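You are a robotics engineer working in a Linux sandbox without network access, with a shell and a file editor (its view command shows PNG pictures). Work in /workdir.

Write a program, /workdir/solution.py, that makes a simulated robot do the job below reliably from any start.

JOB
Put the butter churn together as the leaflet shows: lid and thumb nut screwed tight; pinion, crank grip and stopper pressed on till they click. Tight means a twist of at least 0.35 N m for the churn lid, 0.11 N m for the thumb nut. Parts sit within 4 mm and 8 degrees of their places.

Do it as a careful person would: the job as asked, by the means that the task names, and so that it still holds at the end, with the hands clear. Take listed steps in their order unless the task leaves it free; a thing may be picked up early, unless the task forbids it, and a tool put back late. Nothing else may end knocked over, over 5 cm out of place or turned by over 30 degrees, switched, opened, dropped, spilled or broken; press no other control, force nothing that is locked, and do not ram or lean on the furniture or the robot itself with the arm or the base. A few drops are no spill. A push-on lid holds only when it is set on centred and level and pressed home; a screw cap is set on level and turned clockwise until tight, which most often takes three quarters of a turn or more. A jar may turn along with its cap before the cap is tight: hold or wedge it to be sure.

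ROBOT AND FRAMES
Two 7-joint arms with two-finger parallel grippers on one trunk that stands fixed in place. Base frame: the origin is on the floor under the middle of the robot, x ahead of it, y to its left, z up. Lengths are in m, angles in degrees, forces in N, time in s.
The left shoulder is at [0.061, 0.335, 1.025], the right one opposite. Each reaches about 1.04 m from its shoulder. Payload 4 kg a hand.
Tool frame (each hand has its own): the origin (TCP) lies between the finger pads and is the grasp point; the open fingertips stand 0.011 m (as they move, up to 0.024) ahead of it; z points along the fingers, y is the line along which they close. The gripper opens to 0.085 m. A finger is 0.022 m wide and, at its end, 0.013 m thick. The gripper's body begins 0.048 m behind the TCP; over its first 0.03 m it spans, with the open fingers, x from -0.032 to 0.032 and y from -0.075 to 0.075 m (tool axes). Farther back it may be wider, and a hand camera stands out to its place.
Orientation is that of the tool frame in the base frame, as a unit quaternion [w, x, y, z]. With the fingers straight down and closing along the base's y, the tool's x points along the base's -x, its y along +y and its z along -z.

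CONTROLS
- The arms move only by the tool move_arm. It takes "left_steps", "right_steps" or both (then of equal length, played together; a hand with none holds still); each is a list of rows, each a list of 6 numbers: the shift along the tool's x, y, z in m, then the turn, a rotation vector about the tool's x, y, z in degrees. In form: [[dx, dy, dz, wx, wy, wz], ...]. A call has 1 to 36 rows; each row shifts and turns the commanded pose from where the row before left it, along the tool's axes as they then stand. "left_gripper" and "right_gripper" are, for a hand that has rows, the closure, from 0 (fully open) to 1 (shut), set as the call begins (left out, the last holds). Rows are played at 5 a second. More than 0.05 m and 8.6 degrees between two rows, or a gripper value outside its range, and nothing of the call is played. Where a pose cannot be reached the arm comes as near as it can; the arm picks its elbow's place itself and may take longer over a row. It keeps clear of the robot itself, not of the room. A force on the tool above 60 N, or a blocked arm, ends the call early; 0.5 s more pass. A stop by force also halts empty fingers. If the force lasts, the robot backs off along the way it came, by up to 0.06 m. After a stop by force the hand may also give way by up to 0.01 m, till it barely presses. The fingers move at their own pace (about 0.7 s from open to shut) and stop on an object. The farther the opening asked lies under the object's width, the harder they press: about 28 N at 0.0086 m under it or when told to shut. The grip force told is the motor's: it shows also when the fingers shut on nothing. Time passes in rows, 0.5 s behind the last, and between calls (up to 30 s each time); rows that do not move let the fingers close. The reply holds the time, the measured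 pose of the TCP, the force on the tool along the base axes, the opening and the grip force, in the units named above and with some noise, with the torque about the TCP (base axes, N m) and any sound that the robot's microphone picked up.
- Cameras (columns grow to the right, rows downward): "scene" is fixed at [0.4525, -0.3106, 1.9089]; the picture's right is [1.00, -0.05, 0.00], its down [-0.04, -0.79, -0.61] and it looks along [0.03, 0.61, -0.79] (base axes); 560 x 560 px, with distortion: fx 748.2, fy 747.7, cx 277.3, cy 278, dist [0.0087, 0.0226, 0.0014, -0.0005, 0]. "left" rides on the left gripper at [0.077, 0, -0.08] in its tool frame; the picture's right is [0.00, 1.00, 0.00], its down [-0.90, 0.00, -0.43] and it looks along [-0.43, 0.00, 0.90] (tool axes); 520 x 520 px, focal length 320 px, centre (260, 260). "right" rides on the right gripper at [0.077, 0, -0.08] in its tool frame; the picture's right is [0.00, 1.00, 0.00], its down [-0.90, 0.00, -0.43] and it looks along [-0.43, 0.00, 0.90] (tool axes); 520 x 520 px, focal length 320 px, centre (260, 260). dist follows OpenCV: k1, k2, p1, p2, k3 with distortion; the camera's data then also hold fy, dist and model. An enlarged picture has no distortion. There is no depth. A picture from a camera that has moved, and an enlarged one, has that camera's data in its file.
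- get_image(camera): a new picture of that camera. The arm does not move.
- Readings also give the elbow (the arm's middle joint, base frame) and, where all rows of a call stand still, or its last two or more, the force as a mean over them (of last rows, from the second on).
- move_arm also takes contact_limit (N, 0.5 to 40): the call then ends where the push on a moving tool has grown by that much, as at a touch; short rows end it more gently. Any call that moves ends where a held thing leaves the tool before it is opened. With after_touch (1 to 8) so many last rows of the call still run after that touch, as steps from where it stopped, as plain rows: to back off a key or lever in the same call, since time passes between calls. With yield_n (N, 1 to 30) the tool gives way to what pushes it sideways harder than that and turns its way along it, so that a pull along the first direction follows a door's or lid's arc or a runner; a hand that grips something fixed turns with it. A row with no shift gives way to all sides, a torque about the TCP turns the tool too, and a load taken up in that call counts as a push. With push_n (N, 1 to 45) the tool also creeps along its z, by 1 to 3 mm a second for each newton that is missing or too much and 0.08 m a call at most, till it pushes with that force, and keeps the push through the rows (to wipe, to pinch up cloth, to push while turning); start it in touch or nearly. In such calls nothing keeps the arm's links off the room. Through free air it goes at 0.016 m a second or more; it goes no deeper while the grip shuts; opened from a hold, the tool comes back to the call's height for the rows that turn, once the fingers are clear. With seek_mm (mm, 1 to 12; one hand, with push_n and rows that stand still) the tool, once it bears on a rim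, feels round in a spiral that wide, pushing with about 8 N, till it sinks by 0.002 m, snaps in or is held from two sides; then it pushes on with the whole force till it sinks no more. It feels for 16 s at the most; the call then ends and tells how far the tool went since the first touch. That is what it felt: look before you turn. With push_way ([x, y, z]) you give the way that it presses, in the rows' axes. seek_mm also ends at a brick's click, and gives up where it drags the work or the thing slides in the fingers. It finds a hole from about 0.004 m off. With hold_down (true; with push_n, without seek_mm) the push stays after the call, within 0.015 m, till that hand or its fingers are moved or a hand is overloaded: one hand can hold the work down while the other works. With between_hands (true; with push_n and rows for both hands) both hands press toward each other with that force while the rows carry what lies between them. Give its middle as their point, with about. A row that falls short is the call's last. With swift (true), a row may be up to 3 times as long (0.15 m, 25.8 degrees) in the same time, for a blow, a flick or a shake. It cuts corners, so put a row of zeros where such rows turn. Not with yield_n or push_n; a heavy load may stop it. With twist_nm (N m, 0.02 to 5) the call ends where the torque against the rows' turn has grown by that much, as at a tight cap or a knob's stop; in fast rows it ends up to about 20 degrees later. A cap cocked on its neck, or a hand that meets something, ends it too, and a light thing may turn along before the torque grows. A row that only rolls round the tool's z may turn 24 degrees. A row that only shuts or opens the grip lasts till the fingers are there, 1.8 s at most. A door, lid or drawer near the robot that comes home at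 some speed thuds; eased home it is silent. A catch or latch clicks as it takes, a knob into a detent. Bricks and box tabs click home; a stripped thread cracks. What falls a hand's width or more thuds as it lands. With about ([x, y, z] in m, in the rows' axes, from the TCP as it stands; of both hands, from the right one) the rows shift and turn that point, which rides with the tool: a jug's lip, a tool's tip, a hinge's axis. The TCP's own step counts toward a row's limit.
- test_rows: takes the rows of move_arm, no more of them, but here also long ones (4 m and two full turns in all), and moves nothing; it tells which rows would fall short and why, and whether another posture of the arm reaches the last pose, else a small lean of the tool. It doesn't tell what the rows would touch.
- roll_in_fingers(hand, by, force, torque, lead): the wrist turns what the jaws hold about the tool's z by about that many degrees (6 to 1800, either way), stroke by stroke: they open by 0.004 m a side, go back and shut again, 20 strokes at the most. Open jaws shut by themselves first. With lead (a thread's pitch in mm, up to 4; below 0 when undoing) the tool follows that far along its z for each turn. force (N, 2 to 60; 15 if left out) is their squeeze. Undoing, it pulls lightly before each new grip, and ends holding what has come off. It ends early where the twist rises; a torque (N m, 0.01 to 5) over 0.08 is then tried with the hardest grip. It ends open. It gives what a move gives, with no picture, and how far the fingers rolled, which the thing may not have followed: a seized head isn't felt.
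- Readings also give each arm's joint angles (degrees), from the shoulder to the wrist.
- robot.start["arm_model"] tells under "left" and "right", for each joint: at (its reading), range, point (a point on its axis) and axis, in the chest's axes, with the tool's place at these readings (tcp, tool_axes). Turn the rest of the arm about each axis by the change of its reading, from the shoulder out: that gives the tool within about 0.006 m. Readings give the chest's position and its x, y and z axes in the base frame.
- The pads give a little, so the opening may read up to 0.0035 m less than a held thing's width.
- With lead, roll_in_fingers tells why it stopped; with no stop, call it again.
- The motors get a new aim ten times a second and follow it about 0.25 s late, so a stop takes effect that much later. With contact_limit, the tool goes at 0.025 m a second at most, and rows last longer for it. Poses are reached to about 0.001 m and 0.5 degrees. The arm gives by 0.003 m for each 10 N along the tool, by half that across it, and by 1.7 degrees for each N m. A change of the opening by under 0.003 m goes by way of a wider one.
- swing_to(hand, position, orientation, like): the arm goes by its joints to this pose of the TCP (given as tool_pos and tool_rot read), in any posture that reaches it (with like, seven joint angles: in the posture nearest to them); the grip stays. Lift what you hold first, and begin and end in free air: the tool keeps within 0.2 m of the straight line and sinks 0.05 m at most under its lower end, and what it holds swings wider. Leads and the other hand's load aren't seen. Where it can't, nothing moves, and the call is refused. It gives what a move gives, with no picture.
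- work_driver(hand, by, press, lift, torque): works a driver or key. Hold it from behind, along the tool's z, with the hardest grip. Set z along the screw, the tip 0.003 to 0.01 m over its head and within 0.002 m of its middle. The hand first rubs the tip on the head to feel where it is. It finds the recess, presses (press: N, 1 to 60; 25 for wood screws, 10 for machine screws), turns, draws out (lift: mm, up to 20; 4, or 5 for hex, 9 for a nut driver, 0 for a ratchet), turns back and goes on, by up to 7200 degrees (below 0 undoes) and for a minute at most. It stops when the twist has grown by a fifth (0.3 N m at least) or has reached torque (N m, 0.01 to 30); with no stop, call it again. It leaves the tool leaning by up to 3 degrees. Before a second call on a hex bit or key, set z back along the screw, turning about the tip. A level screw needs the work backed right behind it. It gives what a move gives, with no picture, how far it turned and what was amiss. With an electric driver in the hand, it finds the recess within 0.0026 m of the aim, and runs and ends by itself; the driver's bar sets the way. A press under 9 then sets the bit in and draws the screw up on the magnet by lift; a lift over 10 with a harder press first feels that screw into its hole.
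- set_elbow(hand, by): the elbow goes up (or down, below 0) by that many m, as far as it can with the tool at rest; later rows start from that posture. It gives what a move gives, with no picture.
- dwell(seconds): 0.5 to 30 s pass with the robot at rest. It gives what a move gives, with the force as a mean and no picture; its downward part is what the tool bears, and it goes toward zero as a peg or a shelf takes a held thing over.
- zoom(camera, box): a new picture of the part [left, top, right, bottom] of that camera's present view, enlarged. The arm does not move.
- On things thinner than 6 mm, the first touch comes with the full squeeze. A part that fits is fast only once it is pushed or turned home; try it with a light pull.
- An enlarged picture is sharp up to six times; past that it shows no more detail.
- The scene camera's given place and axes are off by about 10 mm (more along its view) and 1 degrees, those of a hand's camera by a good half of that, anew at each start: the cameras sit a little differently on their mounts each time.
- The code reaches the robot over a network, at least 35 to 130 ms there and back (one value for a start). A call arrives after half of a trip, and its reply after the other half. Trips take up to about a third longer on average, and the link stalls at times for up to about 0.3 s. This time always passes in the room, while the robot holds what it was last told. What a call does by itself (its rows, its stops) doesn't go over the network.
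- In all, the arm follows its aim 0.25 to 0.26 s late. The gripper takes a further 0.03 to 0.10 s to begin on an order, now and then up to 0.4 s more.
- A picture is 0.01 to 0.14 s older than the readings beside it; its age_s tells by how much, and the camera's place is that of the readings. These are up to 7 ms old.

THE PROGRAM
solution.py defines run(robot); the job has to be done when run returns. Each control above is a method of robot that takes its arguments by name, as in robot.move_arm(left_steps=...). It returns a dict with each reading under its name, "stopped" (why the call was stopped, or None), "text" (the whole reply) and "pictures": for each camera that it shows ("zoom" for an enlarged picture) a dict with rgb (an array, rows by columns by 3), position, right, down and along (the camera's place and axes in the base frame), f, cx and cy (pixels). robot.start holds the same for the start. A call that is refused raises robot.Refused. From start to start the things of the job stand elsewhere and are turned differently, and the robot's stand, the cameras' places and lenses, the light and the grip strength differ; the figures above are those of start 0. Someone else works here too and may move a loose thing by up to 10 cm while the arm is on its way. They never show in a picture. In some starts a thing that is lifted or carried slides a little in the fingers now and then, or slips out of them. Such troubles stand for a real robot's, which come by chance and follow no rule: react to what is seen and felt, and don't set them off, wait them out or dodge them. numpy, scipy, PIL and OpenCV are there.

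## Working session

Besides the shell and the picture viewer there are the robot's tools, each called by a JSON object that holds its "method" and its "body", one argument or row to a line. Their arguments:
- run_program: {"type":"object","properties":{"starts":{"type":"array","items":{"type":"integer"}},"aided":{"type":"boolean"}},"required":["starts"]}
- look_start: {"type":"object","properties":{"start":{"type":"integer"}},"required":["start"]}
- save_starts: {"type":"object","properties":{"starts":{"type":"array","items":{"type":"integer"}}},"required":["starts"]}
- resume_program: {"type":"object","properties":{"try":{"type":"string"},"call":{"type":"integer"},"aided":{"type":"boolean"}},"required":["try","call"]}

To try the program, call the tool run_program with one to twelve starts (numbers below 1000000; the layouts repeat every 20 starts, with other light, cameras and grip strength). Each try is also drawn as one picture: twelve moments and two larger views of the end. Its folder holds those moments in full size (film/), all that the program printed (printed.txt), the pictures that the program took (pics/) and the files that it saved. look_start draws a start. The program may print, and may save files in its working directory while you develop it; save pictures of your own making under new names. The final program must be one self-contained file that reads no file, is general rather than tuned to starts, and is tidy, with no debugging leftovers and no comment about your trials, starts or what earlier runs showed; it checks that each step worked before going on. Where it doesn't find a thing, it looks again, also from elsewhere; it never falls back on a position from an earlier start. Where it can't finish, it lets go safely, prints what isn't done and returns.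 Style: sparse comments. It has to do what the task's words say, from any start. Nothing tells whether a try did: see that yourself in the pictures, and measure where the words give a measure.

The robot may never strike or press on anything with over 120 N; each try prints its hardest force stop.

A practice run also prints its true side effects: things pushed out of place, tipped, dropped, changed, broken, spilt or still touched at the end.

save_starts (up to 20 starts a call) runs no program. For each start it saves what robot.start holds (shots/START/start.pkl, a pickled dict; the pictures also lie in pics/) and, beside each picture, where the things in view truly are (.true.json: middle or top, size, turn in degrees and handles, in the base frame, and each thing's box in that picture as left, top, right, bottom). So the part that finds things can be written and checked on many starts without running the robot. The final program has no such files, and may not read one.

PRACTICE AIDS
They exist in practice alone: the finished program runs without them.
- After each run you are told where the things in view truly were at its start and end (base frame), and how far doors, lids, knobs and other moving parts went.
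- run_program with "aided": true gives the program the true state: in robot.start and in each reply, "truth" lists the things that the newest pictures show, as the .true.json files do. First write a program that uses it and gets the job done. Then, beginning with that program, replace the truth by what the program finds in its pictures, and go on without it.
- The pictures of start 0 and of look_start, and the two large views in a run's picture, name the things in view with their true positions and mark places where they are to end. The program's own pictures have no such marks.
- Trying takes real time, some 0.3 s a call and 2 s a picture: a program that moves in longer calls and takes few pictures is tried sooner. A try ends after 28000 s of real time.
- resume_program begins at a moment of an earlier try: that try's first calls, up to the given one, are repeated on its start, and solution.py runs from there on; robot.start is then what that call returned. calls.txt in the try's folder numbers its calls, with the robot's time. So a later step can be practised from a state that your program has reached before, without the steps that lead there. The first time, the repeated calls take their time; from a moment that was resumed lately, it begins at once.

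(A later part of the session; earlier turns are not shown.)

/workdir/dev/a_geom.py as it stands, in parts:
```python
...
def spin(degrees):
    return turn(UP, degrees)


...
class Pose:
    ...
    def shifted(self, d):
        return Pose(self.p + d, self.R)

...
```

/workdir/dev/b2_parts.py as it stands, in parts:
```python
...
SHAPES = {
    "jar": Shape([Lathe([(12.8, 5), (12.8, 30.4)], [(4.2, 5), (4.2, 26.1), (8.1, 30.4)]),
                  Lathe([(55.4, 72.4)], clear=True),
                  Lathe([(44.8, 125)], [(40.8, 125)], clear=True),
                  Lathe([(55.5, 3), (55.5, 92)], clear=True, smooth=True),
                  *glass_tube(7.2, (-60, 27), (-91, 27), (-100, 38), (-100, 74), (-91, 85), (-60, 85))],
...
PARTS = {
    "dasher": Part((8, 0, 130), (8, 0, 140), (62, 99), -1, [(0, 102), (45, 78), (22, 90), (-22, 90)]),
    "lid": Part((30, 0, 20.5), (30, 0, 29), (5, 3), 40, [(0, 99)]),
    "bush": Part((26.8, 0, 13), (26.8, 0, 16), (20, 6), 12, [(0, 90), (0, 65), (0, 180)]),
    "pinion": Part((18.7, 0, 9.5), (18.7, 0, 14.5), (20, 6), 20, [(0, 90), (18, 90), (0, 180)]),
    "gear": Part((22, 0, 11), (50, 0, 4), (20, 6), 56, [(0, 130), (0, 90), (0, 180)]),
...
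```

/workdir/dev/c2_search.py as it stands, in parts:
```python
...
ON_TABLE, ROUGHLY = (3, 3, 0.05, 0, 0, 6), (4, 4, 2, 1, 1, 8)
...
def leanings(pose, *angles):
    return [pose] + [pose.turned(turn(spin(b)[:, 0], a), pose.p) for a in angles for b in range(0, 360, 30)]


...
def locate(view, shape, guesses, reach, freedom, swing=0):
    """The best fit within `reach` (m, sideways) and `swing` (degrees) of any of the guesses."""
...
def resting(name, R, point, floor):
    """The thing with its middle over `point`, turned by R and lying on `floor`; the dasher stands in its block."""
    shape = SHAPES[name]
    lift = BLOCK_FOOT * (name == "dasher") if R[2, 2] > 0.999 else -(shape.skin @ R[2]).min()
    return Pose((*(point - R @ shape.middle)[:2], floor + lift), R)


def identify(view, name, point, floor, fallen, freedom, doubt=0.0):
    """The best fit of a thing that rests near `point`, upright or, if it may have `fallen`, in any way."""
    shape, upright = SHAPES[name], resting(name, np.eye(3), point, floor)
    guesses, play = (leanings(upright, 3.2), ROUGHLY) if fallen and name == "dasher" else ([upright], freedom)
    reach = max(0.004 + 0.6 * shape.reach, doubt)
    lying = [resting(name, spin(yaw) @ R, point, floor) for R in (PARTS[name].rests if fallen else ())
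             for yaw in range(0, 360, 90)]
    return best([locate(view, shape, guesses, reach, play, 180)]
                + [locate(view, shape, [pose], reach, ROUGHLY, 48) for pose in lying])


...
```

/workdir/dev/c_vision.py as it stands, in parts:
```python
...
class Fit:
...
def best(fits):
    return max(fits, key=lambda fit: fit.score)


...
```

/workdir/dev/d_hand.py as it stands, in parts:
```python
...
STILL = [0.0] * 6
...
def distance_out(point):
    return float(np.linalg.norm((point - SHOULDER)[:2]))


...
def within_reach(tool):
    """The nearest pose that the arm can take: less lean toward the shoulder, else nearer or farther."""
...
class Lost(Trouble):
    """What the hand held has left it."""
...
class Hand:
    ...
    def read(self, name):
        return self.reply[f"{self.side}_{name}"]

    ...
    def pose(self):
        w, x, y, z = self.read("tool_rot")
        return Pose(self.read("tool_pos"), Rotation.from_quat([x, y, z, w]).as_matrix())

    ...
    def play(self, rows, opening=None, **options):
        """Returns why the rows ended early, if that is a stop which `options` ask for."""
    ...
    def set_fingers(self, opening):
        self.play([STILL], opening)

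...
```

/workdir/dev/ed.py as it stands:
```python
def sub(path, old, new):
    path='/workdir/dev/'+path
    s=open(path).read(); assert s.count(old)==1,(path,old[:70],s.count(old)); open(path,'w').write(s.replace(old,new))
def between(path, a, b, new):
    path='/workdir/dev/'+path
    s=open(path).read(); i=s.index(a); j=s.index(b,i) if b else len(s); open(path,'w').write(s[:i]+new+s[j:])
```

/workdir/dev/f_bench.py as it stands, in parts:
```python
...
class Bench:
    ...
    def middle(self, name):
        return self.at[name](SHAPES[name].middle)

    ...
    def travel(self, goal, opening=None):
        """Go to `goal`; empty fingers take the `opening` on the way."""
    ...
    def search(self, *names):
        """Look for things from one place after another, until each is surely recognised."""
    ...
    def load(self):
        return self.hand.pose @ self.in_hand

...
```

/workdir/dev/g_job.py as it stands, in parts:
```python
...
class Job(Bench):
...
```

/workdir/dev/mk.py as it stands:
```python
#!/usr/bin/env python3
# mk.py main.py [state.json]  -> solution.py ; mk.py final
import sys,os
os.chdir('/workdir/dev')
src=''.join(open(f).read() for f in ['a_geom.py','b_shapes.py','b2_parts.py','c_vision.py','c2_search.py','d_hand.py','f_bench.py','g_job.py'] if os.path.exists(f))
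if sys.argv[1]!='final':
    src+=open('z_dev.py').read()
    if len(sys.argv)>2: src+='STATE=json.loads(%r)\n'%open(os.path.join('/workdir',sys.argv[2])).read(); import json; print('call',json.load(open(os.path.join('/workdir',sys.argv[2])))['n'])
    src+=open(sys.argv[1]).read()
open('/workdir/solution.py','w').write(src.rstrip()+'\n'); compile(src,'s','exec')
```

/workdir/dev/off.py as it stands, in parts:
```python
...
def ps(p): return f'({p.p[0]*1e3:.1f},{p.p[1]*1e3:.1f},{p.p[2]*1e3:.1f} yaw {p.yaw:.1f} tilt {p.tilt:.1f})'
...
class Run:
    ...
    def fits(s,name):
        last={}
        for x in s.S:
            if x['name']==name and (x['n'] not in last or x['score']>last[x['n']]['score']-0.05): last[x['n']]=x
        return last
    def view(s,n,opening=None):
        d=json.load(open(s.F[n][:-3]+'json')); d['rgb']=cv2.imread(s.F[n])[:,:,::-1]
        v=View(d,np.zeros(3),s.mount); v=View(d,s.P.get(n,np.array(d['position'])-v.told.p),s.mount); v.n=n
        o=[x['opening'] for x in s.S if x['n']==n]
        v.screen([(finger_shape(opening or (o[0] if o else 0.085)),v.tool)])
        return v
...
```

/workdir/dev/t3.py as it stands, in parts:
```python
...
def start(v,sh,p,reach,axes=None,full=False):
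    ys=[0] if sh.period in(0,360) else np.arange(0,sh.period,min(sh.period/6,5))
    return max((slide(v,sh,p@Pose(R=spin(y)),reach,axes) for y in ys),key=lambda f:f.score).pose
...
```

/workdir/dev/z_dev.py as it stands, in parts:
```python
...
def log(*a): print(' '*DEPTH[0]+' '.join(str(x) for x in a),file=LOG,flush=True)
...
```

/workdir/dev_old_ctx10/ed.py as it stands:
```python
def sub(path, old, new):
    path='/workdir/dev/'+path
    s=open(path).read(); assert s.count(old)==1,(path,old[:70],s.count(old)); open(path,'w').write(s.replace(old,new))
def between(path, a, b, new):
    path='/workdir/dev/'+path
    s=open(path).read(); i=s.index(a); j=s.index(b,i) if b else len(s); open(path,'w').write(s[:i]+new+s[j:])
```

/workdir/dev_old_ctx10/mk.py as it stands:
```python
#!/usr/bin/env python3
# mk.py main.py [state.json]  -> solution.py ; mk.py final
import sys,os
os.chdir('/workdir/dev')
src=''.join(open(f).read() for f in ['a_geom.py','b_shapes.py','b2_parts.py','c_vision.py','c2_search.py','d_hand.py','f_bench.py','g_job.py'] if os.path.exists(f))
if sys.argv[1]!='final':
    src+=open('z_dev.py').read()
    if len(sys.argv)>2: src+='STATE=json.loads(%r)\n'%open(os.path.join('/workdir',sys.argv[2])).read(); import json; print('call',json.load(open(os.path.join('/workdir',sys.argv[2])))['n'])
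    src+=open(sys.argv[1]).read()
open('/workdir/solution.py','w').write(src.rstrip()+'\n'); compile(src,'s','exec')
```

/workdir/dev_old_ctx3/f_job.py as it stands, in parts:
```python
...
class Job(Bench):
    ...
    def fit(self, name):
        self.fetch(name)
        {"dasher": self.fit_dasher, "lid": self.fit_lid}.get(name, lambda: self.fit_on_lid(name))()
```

View /workdir/v/a.png

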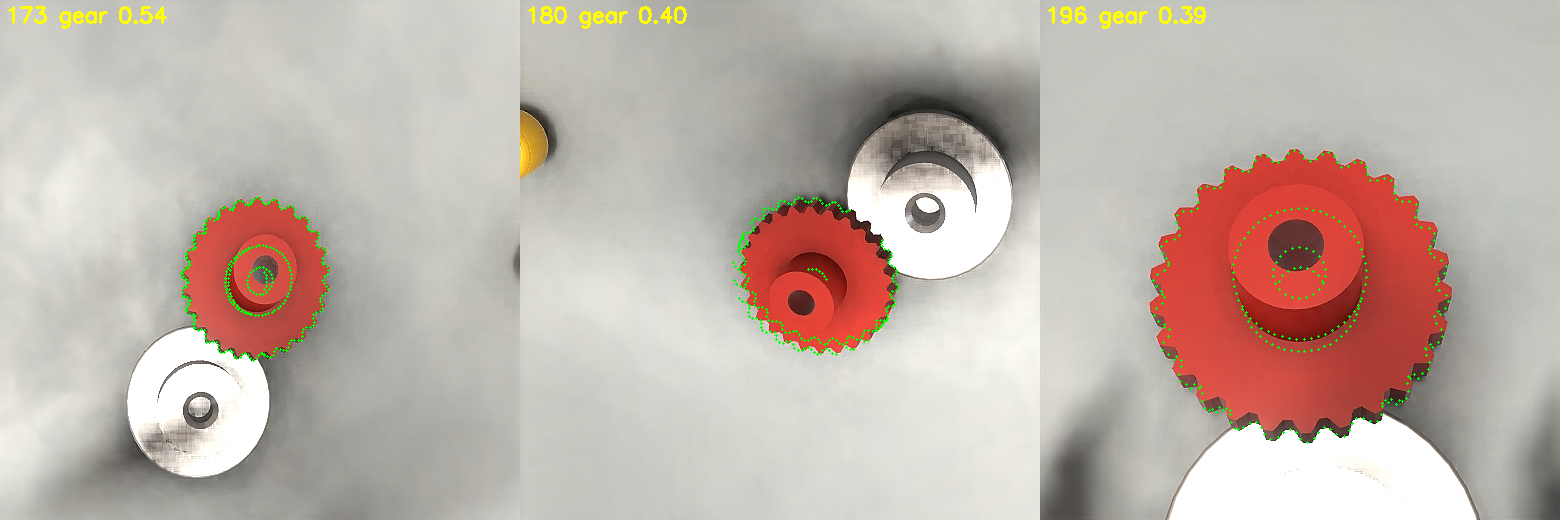

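```bash
cd /workdir && python3 - <<'E'
exec(open('/workdir/dev/ed.py').read())
sub('c2_search.py','''    return best([locate(view, shape, guesses, reach, play, 180)]
                + [locate(view, shape, [pose], reach, ROUGHLY, 48) for pose in lying])
''','''    fit = best([locate(view, shape, guesses, reach, play, 180)]
               + [locate(view, shape, [pose], reach, ROUGHLY, 48) for pose in lying])
    return propped(view, name, fit, floor) if fallen and 0.25 < fit.score < 0.8 else fit


def propped(view, name, fit, floor):
    """A clearly better fit with one side resting on something else, if there is one."""
    shape = SHAPES[name]
    guesses = [resting(name, pose.R, fit.pose(shape.middle), floor) for pose in leanings(fit.pose, 8, 17, 26)[1:]]
    tilted = locate(view, shape, guesses, 0.008, (3, 3, 1.5, 3, 3, 6))
    return tilted if tilted.score > max(fit.score + 0.1, 0.5) else fit
''')
E
cat > dev/pr1.py <<'E'
exec(open('/workdir/dev/off.py').read())
R=Run('060_start1065')
for n in (157,173,180,196,202):
    v=R.view(n); t=time.process_time()
    f=identify(v,'gear',np.array([.361,.619,.75]) if n>160 else np.array([.332,.64,.75]),.7393,True,ON_TABLE,0.02); print(n,ps(f.pose),round(f.score,2),round(time.process_time()-t,2))
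E
python3 dev/pr1.py; python3 - <<'E'
import re,glob,numpy as np
out=[]
for d in sorted(glob.glob('/workdir/runs/0[2-9]*_start*/log.txt')):
    L=open(d).read().split('\n'); jar=None; step=None; pos=None; k=0
    for l in L:
        a=re.search(r'locate jar Fit\(([\d.]+),([\d.]+).*s=0.[5-9]',l)
        if a: jar=np.array(a.groups(),float)
        a=re.search(r'> (set_on|pick|put_down|fasten) (\w+)?',l)
        if a: step=a.groups(); k=0
        a=re.search(r'#\d+ t.*? \(([-\d.]+),([-\d.]+),([-\d.]+) yaw',l)
        if a: pos=np.array(a.groups(),float); k+=1
        if 'left the tool' in l and jar is not None and pos is not None and step: out.append((d.split('/')[3],step,k,int(np.linalg.norm(pos[:2]-jar)),int(pos[2])))
print(len(out)); import collections
print(collections.Counter((o[1][0],min(o[2],3)) for o in out)); print(collections.Counter(o[1][1] for o in out)); print(np.histogram([o[3] for o in out],[0,40,70,100,150,200,400]))
print([o for o in out if o[3]<90])
E
```

```text
157 (332.4,640.1,739.3 yaw -1.3 tilt 0.0) 0.9 2.09
173 (362.8,619.3,742.2 yaw 1.7 tilt 10.2) 0.83 2.68
180 (369.8,621.9,764.0 yaw 12.5 tilt 129.6) 0.43 2.52
196 (361.9,619.2,743.4 yaw 1.7 tilt 10.4) 0.89 2.45
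202 (362.7,619.1,743.1 yaw 1.7 tilt 10.1) 0.89 2.45
38
Counter({('set_on', 1): 20, ('pick', 3): 18})
Counter({'gear': 10, 'pinion': 8, 'crank': 7, 'dasher': 4, 'grip': 4, 'lid': 2, 'stopper': 2, 'bush': 1})
(array([ 0,  0,  5, 11,  9, 13]), array([  0,  40,  70, 100, 150, 200, 400]))
[('055_start60', ('set_on', 'pinion'), 1, 87, 893)]
```

```bash
cd /workdir && python3 - <<'E'
exec(open('/workdir/dev/ed.py').read())
sub('c2_search.py','''    fit = best([locate(view, shape, guesses, reach, play, 180)]
               + [locate(view, shape, [pose], reach, ROUGHLY, 48) for pose in lying])
    return propped(view, name, fit, floor) if fallen and 0.25 < fit.score < 0.8 else fit
''','''    fits = [locate(view, shape, guesses, reach, play, 180)]
    if fallen:
        fits.append(best(locate(view, shape, [pose], reach, ROUGHLY, 48) for pose in lying))
        fits += [propped(view, name, fit, floor) for fit in fits if 0.25 < fit.score and best(fits).score < 0.8]
    return best(fits)
''')
sub('c2_search.py','''    lying = [resting(name, spin(yaw) @ R, point, floor) for R in (PARTS[name].rests if fallen else ())
             for yaw in range(0, 360, 90)]
''','''    lying = [resting(name, spin(yaw) @ R, point, floor) for R in PARTS[name].rests for yaw in range(0, 360, 90)]
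''')
sub('c2_search.py','''    """A clearly better fit with one side resting on something else, if there is one."""
''','''    """A fit with one side resting on something else; it has to be clearly better to count."""
''')
sub('c2_search.py','''    return tilted if tilted.score > max(fit.score + 0.1, 0.5) else fit
''','''    return Fit(tilted.pose, tilted.score - 0.1)
''')
E
python3 dev/pr1.py; cat > dev/e19.py <<'E'
# stress: drop parts onto the edges of their neighbours
_pick=Job.pick; DROPPED=set(); RNG=[None]
def pick(self,name):
    _pick(self,name)
    if RNG[0] is None: RNG[0]=np.random.default_rng(int(self.robot.start['left_tool_pos'][0]*1e4))
    rng=RNG[0]
    if name in DROPPED or name in ('dasher','lid') or rng.random()>0.6: DROPPED.add(name); return
    DROPPED.add(name)
    others=[n for n in self.at if n not in self.churn and n!=name and distance_out(self.at[n].p)<0.66]
    other=min(others,key=lambda n:np.linalg.norm(self.middle(n)-self.load.p)-0.1*(n=='block'))
    a=rng.uniform(0,360); r=min(SHAPES[other].reach,0.026)+rng.uniform(0.2,0.8)*min(SHAPES[name].reach,0.025)
    spot=self.middle(other)+spin(a)[:,0]*r; spot[2]=self.table+SHAPES[other].height+0.02+SHAPES[name].middle[2]
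    self.travel(within_reach(self.hand.aim.shifted(spot-self.load(SHAPES[name].middle))))
    log('STRESS drop',name,'on',other); EVENTS.append(f'[{name}>{other}@{SPY[0].n}]')
    self.hand.set_fingers(self.hand.opening+0.025); self.hand.play([STILL]*5)
    raise Lost('stress')
Job.pick=pick
E
python3 dev/mk.py e19.py; mkdir -p keep; cp -r runs/060_start1065 keep/; rm -rf runs/060*/pics
```

```text
157 (332.4,640.1,739.3 yaw -1.3 tilt 0.0) 0.9 2.07
173 (362.8,619.3,742.2 yaw 1.7 tilt 10.2) 0.73 2.57
180 (362.4,618.8,742.3 yaw 1.7 tilt 10.5) 0.74 2.78
196 (361.9,619.2,743.4 yaw 1.7 tilt 10.4) 0.79 2.85
202 (362.7,619.1,743.1 yaw 1.7 tilt 10.1) 0.79 2.83
```

{"method": "run_program", "body": {
  "starts": [1065,1025,1043,1029,1020,1099],
  "aided": true
}}

```text
start 1065: the program ran to its end; ended at 8 s after 6 calls; force stops 0; side effects: none; picture: runs/061_start1065/film.png
truly, at the start (base frame, m): churn jar middle [0.577, 0.522, 0.802], turned -26.0 degrees; churn dasher middle [0.409, 0.611, 0.829], turned 72.0 degrees; shaft bush middle [0.459, 0.426, 0.75], turned 28.0 degrees; drive gear middle [0.305, 0.648, 0.752], turned 33.0 degrees; churn crank middle [0.539, 0.301, 0.756], turned -50.0 degrees; churn lid middle [0.683, 0.368, 0.782], turned -27.0 degrees; pinion gear middle [0.349, 0.521, 0.75], turned 49.0 degrees; thumb nut middle [0.61, 0.241, 0.751], turned 29.0 degrees; crank grip middle [0.82, 0.335, 0.762], turned 49.0 degrees; stopper middle [0.328, 0.719, 0.754], turned 75.0 degrees; dasher block middle [0.409, 0.611, 0.754], turned 72.0 degrees; churn leaflet middle [0.697, 0.76, 0.873], turned -47.0 degrees
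truly, at the end (base frame, m): churn jar middle [0.577, 0.522, 0.802], turned -26.0 degrees; churn dasher middle [0.409, 0.611, 0.829], turned 72.0 degrees; shaft bush middle [0.459, 0.426, 0.75], turned 28.0 degrees; drive gear middle [0.305, 0.648, 0.752], turned 33.0 degrees; churn crank middle [0.539, 0.301, 0.756], turned -50.0 degrees; churn lid middle [0.683, 0.368, 0.782], turned -27.0 degrees; pinion gear middle [0.349, 0.521, 0.75], turned 49.0 degrees; thumb nut middle [0.61, 0.241, 0.751], turned 29.0 degrees; crank grip middle [0.82, 0.335, 0.762], turned 49.0 degrees; stopper middle [0.328, 0.719, 0.754], turned 75.0 degrees; dasher block middle [0.409, 0.611, 0.754], turned 72.0 degrees
Stopped: 'jar'. Not fitted: dasher, lid, bush, pinion, gear, crank, nut, grip, stopper

start 1025: the program ran to its end; ended at 8 s after 6 calls; force stops 0; side effects: none; picture: runs/061_start1025/film.png
truly, at the start (base frame, m): churn jar middle [0.577, 0.522, 0.802], turned -26.0 degrees; churn dasher middle [0.409, 0.611, 0.829], turned 72.0 degrees; shaft bush middle [0.459, 0.426, 0.75], turned 28.0 degrees; drive gear middle [0.305, 0.648, 0.752], turned 33.0 degrees; churn crank middle [0.539, 0.301, 0.756], turned -50.0 degrees; churn lid middle [0.683, 0.368, 0.782], turned -27.0 degrees; pinion gear middle [0.349, 0.521, 0.75], turned 49.0 degrees; thumb nut middle [0.61, 0.241, 0.751], turned 29.0 degrees; crank grip middle [0.82, 0.335, 0.762], turned 49.0 degrees; stopper middle [0.328, 0.719, 0.754], turned 75.0 degrees; dasher block middle [0.409, 0.611, 0.754], turned 72.0 degrees
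truly, at the end (base frame, m): churn jar middle [0.577, 0.522, 0.802], turned -26.0 degrees; churn dasher middle [0.409, 0.611, 0.829], turned 72.0 degrees; shaft bush middle [0.459, 0.426, 0.75], turned 28.0 degrees; drive gear middle [0.305, 0.648, 0.752], turned 33.0 degrees; churn crank middle [0.539, 0.301, 0.756], turned -50.0 degrees; churn lid middle [0.683, 0.368, 0.782], turned -27.0 degrees; pinion gear middle [0.349, 0.521, 0.75], turned 49.0 degrees; thumb nut middle [0.61, 0.241, 0.751], turned 29.0 degrees; crank grip middle [0.82, 0.335, 0.762], turned 49.0 degrees; stopper middle [0.328, 0.719, 0.754], turned 75.0 degrees; dasher block middle [0.409, 0.611, 0.754], turned 72.0 degrees
Stopped: 'jar'. Not fitted: dasher, lid, bush, pinion, gear, crank, nut, grip, stopper

start 1043: the program ran to its end; ended at 7 s after 5 calls; force stops 0; side effects: none; picture: runs/061_start1043/film.png
truly, at the start (base frame, m): churn jar middle [0.5, 0.498, 0.802], turned -43.0 degrees; churn dasher middle [0.504, 0.675, 0.829], turned 28.0 degrees; shaft bush middle [0.323, 0.487, 0.75], turned 31.0 degrees; drive gear middle [0.276, 0.625, 0.752], turned 40.0 degrees; churn crank middle [0.583, 0.3, 0.756], turned -61.0 degrees; churn lid middle [0.716, 0.381, 0.782], turned -35.0 degrees; pinion gear middle [0.402, 0.657, 0.75], turned 23.0 degrees; thumb nut middle [0.517, 0.287, 0.751], turned 30.0 degrees; crank grip middle [0.617, 0.214, 0.762], turned 52.0 degrees; stopper middle [0.472, 0.752, 0.754], turned 75.0 degrees; dasher block middle [0.504, 0.675, 0.754], turned 28.0 degrees
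truly, at the end (base frame, m): churn jar middle [0.5, 0.498, 0.802], turned -43.0 degrees; churn dasher middle [0.504, 0.675, 0.829], turned 28.0 degrees; shaft bush middle [0.323, 0.487, 0.75], turned 31.0 degrees; drive gear middle [0.276, 0.625, 0.752], turned 40.0 degrees; churn crank middle [0.583, 0.3, 0.756], turned -61.0 degrees; churn lid middle [0.716, 0.381, 0.782], turned -35.0 degrees; pinion gear middle [0.402, 0.657, 0.75], turned 23.0 degrees; thumb nut middle [0.517, 0.287, 0.751], turned 30.0 degrees; crank grip middle [0.617, 0.214, 0.762], turned 52.0 degrees; stopper middle [0.472, 0.752, 0.754], turned 75.0 degrees
Stopped: 'jar'. Not fitted: dasher, lid, bush, pinion, gear, crank, nut, grip, stopper

start 1029: the program ran to its end; ended at 7 s after 5 calls; force stops 0; side effects: none; picture: runs/061_start1029/film.png
truly, at the start (base frame, m): churn jar middle [0.566, 0.522, 0.802], turned -57.0 degrees; churn dasher middle [0.426, 0.667, 0.829], turned 71.0 degrees; shaft bush middle [0.413, 0.554, 0.75], turned 51.0 degrees; drive gear middle [0.271, 0.625, 0.752], turned 43.0 degrees; churn crank middle [0.475, 0.358, 0.756], turned -34.0 degrees; churn lid middle [0.694, 0.343, 0.782], turned -5.0 degrees; pinion gear middle [0.416, 0.497, 0.75], turned 29.0 degrees; thumb nut middle [0.587, 0.222, 0.751], turned 35.0 degrees; crank grip middle [0.823, 0.304, 0.762], turned 22.0 degrees; stopper middle [0.39, 0.785, 0.754], turned 9.0 degrees; dasher block middle [0.426, 0.667, 0.754], turned 71.0 degrees; churn leaflet middle [0.719, 0.768, 0.873], turned -30.0 degrees
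truly, at the end (base frame, m): churn jar middle [0.566, 0.522, 0.802], turned -57.0 degrees; churn dasher middle [0.426, 0.667, 0.829], turned 71.0 degrees; shaft bush middle [0.413, 0.554, 0.75], turned 51.0 degrees; drive gear middle [0.271, 0.625, 0.752], turned 43.0 degrees; churn crank middle [0.475, 0.358, 0.756], turned -34.0 degrees; churn lid middle [0.694, 0.343, 0.782], turned -5.0 degrees; pinion gear middle [0.416, 0.497, 0.75], turned 29.0 degrees; thumb nut middle [0.587, 0.222, 0.751], turned 35.0 degrees; crank grip middle [0.823, 0.304, 0.762], turned 22.0 degrees; stopper middle [0.39, 0.785, 0.754], turned 9.0 degrees; dasher block middle [0.426, 0.667, 0.754], turned 71.0 degrees
Stopped: 'jar'. Not fitted: dasher, lid, bush, pinion, gear, crank, nut, grip, stopper

start 1020: the program ran to its end; ended at 8 s after 5 calls; force stops 0; side effects: none; picture: runs/061_start1020/film.png
truly, at the start (base frame, m): churn jar middle [0.559, 0.545, 0.802], turned -41.0 degrees; churn dasher middle [0.431, 0.673, 0.829], turned 10.0 degrees; shaft bush middle [0.323, 0.51, 0.75], turned 50.0 degrees; drive gear middle [0.275, 0.688, 0.752], turned 51.0 degrees; churn crank middle [0.519, 0.332, 0.756], turned -53.0 degrees; churn lid middle [0.679, 0.374, 0.782], turned -22.0 degrees; pinion gear middle [0.406, 0.561, 0.75], turned 73.0 degrees; thumb nut middle [0.602, 0.255, 0.751], turned 55.0 degrees; crank grip middle [0.802, 0.265, 0.762], turned 57.0 degrees; stopper middle [0.377, 0.773, 0.754], turned 35.0 degrees; dasher block middle [0.431, 0.673, 0.754], turned 10.0 degrees
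truly, at the end (base frame, m): churn jar middle [0.559, 0.545, 0.802], turned -41.0 degrees; churn dasher middle [0.431, 0.673, 0.829], turned 10.0 degrees; shaft bush middle [0.323, 0.51, 0.75], turned 50.0 degrees; drive gear middle [0.275, 0.688, 0.752], turned 51.0 degrees; churn crank middle [0.519, 0.332, 0.756], turned -53.0 degrees; churn lid middle [0.679, 0.374, 0.782], turned -22.0 degrees; pinion gear middle [0.406, 0.561, 0.75], turned 73.0 degrees; thumb nut middle [0.602, 0.255, 0.751], turned 55.0 degrees; crank grip middle [0.802, 0.265, 0.762], turned 57.0 degrees; stopper middle [0.377, 0.773, 0.754], turned 35.0 degrees; dasher block middle [0.431, 0.673, 0.754], turned 10.0 degrees
Stopped: 'jar'. Not fitted: dasher, lid, bush, pinion, gear, crank, nut, grip, stopper

start 1099: the program ran to its end; ended at 8 s after 5 calls; force stops 0; side effects: none; picture: runs/061_start1099/film.png
truly, at the start (base frame, m): churn jar middle [0.53, 0.545, 0.802], turned -56.0 degrees; churn dasher middle [0.457, 0.681, 0.829], turned 34.0 degrees; shaft bush middle [0.399, 0.464, 0.75], turned 71.0 degrees; drive gear middle [0.253, 0.634, 0.752], turned 75.0 degrees; churn crank middle [0.512, 0.306, 0.756], turned -54.0 degrees; churn lid middle [0.693, 0.347, 0.782], turned -12.0 degrees; pinion gear middle [0.382, 0.541, 0.75], turned 78.0 degrees; thumb nut middle [0.594, 0.26, 0.751], turned 48.0 degrees; crank grip middle [0.66, 0.181, 0.762], turned 16.0 degrees; stopper middle [0.317, 0.674, 0.754], turned 66.0 degrees
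truly, at the end (base frame, m): churn jar middle [0.53, 0.545, 0.802], turned -56.0 degrees; churn dasher middle [0.457, 0.681, 0.829], turned 34.0 degrees; shaft bush middle [0.399, 0.464, 0.75], turned 71.0 degrees; drive gear middle [0.253, 0.634, 0.752], turned 75.0 degrees; churn crank middle [0.512, 0.306, 0.756], turned -54.0 degrees; churn lid middle [0.693, 0.347, 0.782], turned -12.0 degrees; pinion gear middle [0.382, 0.541, 0.75], turned 78.0 degrees; thumb nut middle [0.594, 0.26, 0.751], turned 48.0 degrees; crank grip middle [0.66, 0.181, 0.762], turned 16.0 degrees; stopper middle [0.317, 0.674, 0.754], turned 66.0 degrees
Stopped: 'jar'. Not fitted: dasher, lid, bush, pinion, gear, crank, nut, grip, stopper
```

```bash
cd /workdir; grep -n "def identify" -A 75 dev/c2_search.py
```

```text
86:def identify(view, name, point, floor, fallen, freedom, doubt=0.0):
87-    """The best fit of a thing that rests near `point`, upright or, if it may have `fallen`, in any way."""
88-    shape, upright = SHAPES[name], resting(name, np.eye(3), point, floor)
89-    guesses, play = (leanings(upright, 3.2), ROUGHLY) if fallen and name == "dasher" else ([upright], freedom)
90-    reach = max(0.004 + 0.6 * shape.reach, doubt)
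91-    lying = [resting(name, spin(yaw) @ R, point, floor) for R in PARTS[name].rests for yaw in range(0, 360, 90)]
92-    fits = [locate(view, shape, guesses, reach, play, 180)]
93-    if fallen:
94-        fits.append(best(locate(view, shape, [pose], reach, ROUGHLY, 48) for pose in lying))
95-        fits += [propped(view, name, fit, floor) for fit in fits if 0.25 < fit.score and best(fits).score < 0.8]
96-    return best(fits)
97-
98-
99-def propped(view, name, fit, floor):
100-    """A fit with one side resting on something else; it has to be clearly better to count."""
101-    shape = SHAPES[name]
102-    guesses = [resting(name, pose.R, fit.pose(shape.middle), floor) for pose in leanings(fit.pose, 8, 17, 26)[1:]]
103-    tilted = locate(view, shape, guesses, 0.008, (3, 3, 1.5, 3, 3, 6))
104-    return Fit(tilted.pose, tilted.score - 0.1)
105-
106-
107-def shows_hue(view, name):
108-    """Whether any patch of the picture has about the thing's hue."""
109-    _, least, most = LOOKS[name]
110-    hue = tint(view.tone[::4, ::4])[..., :2]
111-    hue -= np.median(hue, axis=(0, 1))
112-    return (np.abs(hue - np.clip(hue, least[:2], most[:2])).max(axis=2) < 0.06).mean() > 0.004
113-
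114-
115-def colour_of(view, name, pose):
116-    """The thing's tint, and the tone of its darker reds, against what lies round it."""
117-    scale = view.scale(pose.p)
118-    inside = cv2.distanceTransform(view.silhouette([(SHAPES[name], pose)]), cv2.DIST_L2, 3) > MM * scale
119-    around = ~inside & (cv2.distanceTransform(np.uint8(~inside), cv2.DIST_L2, 3) < 0.015 * scale)
120-    if not (inside.any() and around.any()):
121-        return np.zeros(4)
122-    tone, ground = view.tone[inside], np.median(view.tone[around], axis=0)
123-    return np.append(np.median(tint(tone), axis=0) - tint(ground), np.percentile(tone[:, 0], 10) - ground[0])
124-
125-
126-def likeness(view, name, fit):
127-    """The fit's score, less what is wrong with its colour and what is hidden of it."""
128-    shape, (_, least, most) = SHAPES[name], LOOKS[name]
129-    colour = colour_of(view, name, fit.pose)
130-    edges, _ = shape.edges(fit.pose.inv()(view.pose.p), 2 * edge_gap(shape))
131-    hidden = 1 - view.sees(fit.pose(edges)).mean()
132-    return fit.score - np.abs(colour - np.clip(colour, least, most)) @ [1.5, 1.5, 0.5, 0.7] - 0.7 * hidden
133-
134-
135-def solve_mount(sights, mount):
136-    """The camera's mounting error and the table's height, from fits of still things in many pictures."""
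137-    names = sorted({name for name, _ in sights})
138-    places = [np.median([fit.pose.p for n, fit in sights if n == name], axis=0) for name in names]
139-
140-    def misfit(x):
141-        out = []
142-        for name, fit in sights:
143-            view, P, U, N, weight = fit.matches[0]
144-            view.pose = view.told @ mount @ small_move(x[:6])
145-            k = 7 + 2 * names.index(name)
146-            pose = Pose((*x[k:k + 2], x[6]), fit.pose.R)
147-            out.append(((view.project(pose(P)) - U) * N).sum(axis=1) * weight / view.scale(pose.p))
148-        return np.concatenate(out) / (0.2 * MM)
149-
150-    x = np.concatenate([np.zeros(6), [np.median([p[2] for p in places])], *(p[:2] for p in places)])
151-    for loss in ("soft_l1", "cauchy"):
152-        x = least_squares(misfit, x, loss=loss, x_scale=1e-3, max_nfev=40).x
153-    return mount @ small_move(x[:6]), x[6]
154-
155-
```

```bash
cd /workdir; cat dev/mk.py; cat dev/ed.py; cat dev/e19.py; cat dev/e0.py; wc -l dev/[a-g]*_*.py; df -h . | tail -1
```

```text
#!/usr/bin/env python3
# mk.py main.py [state.json]  -> solution.py ; mk.py final
import sys,os
os.chdir('/workdir/dev')
src=''.join(open(f).read() for f in ['a_geom.py','b_shapes.py','b2_parts.py','c_vision.py','c2_search.py','d_hand.py','f_bench.py','g_job.py'] if os.path.exists(f))
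if sys.argv[1]!='final':
    src+=open('z_dev.py').read()
    if len(sys.argv)>2: src+='STATE=json.loads(%r)\n'%open(os.path.join('/workdir',sys.argv[2])).read(); import json; print('call',json.load(open(os.path.join('/workdir',sys.argv[2])))['n'])
    src+=open(sys.argv[1]).read()
open('/workdir/solution.py','w').write(src.rstrip()+'\n'); compile(src,'s','exec')
def sub(path, old, new):
    path='/workdir/dev/'+path
    s=open(path).read(); assert s.count(old)==1,(path,old[:70],s.count(old)); open(path,'w').write(s.replace(old,new))
def between(path, a, b, new):
    path='/workdir/dev/'+path
    s=open(path).read(); i=s.index(a); j=s.index(b,i) if b else len(s); open(path,'w').write(s[:i]+new+s[j:])
# stress: drop parts onto the edges of their neighbours
_pick=Job.pick; DROPPED=set(); RNG=[None]
def pick(self,name):
    _pick(self,name)
    if RNG[0] is None: RNG[0]=np.random.default_rng(int(self.robot.start['left_tool_pos'][0]*1e4))
    rng=RNG[0]
    if name in DROPPED or name in ('dasher','lid') or rng.random()>0.6: DROPPED.add(name); return
    DROPPED.add(name)
    others=[n for n in self.at if n not in self.churn and n!=name and distance_out(self.at[n].p)<0.66]
    other=min(others,key=lambda n:np.linalg.norm(self.middle(n)-self.load.p)-0.1*(n=='block'))
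    a=rng.uniform(0,360); r=min(SHAPES[other].reach,0.026)+rng.uniform(0.2,0.8)*min(SHAPES[name].reach,0.025)
    spot=self.middle(other)+spin(a)[:,0]*r; spot[2]=self.table+SHAPES[other].height+0.02+SHAPES[name].middle[2]
    self.travel(within_reach(self.hand.aim.shifted(spot-self.load(SHAPES[name].middle))))
    log('STRESS drop',name,'on',other); EVENTS.append(f'[{name}>{other}@{SPY[0].n}]')
    self.hand.set_fingers(self.hand.opening+0.025); self.hand.play([STILL]*5)
    raise Lost('stress')
Job.pick=pick
    89 dev/a_geom.py
   100 dev/b2_parts.py
   144 dev/b_shapes.py
   155 dev/c2_search.py
   178 dev/c_vision.py
   277 dev/d_hand.py
   437 dev/f_bench.py
  1664 dev/final_044.py
  1733 dev/final_049.py
   381 dev/g_job.py
  5158 total
/dev/vda        252G  3.3G   78G   4% /
```

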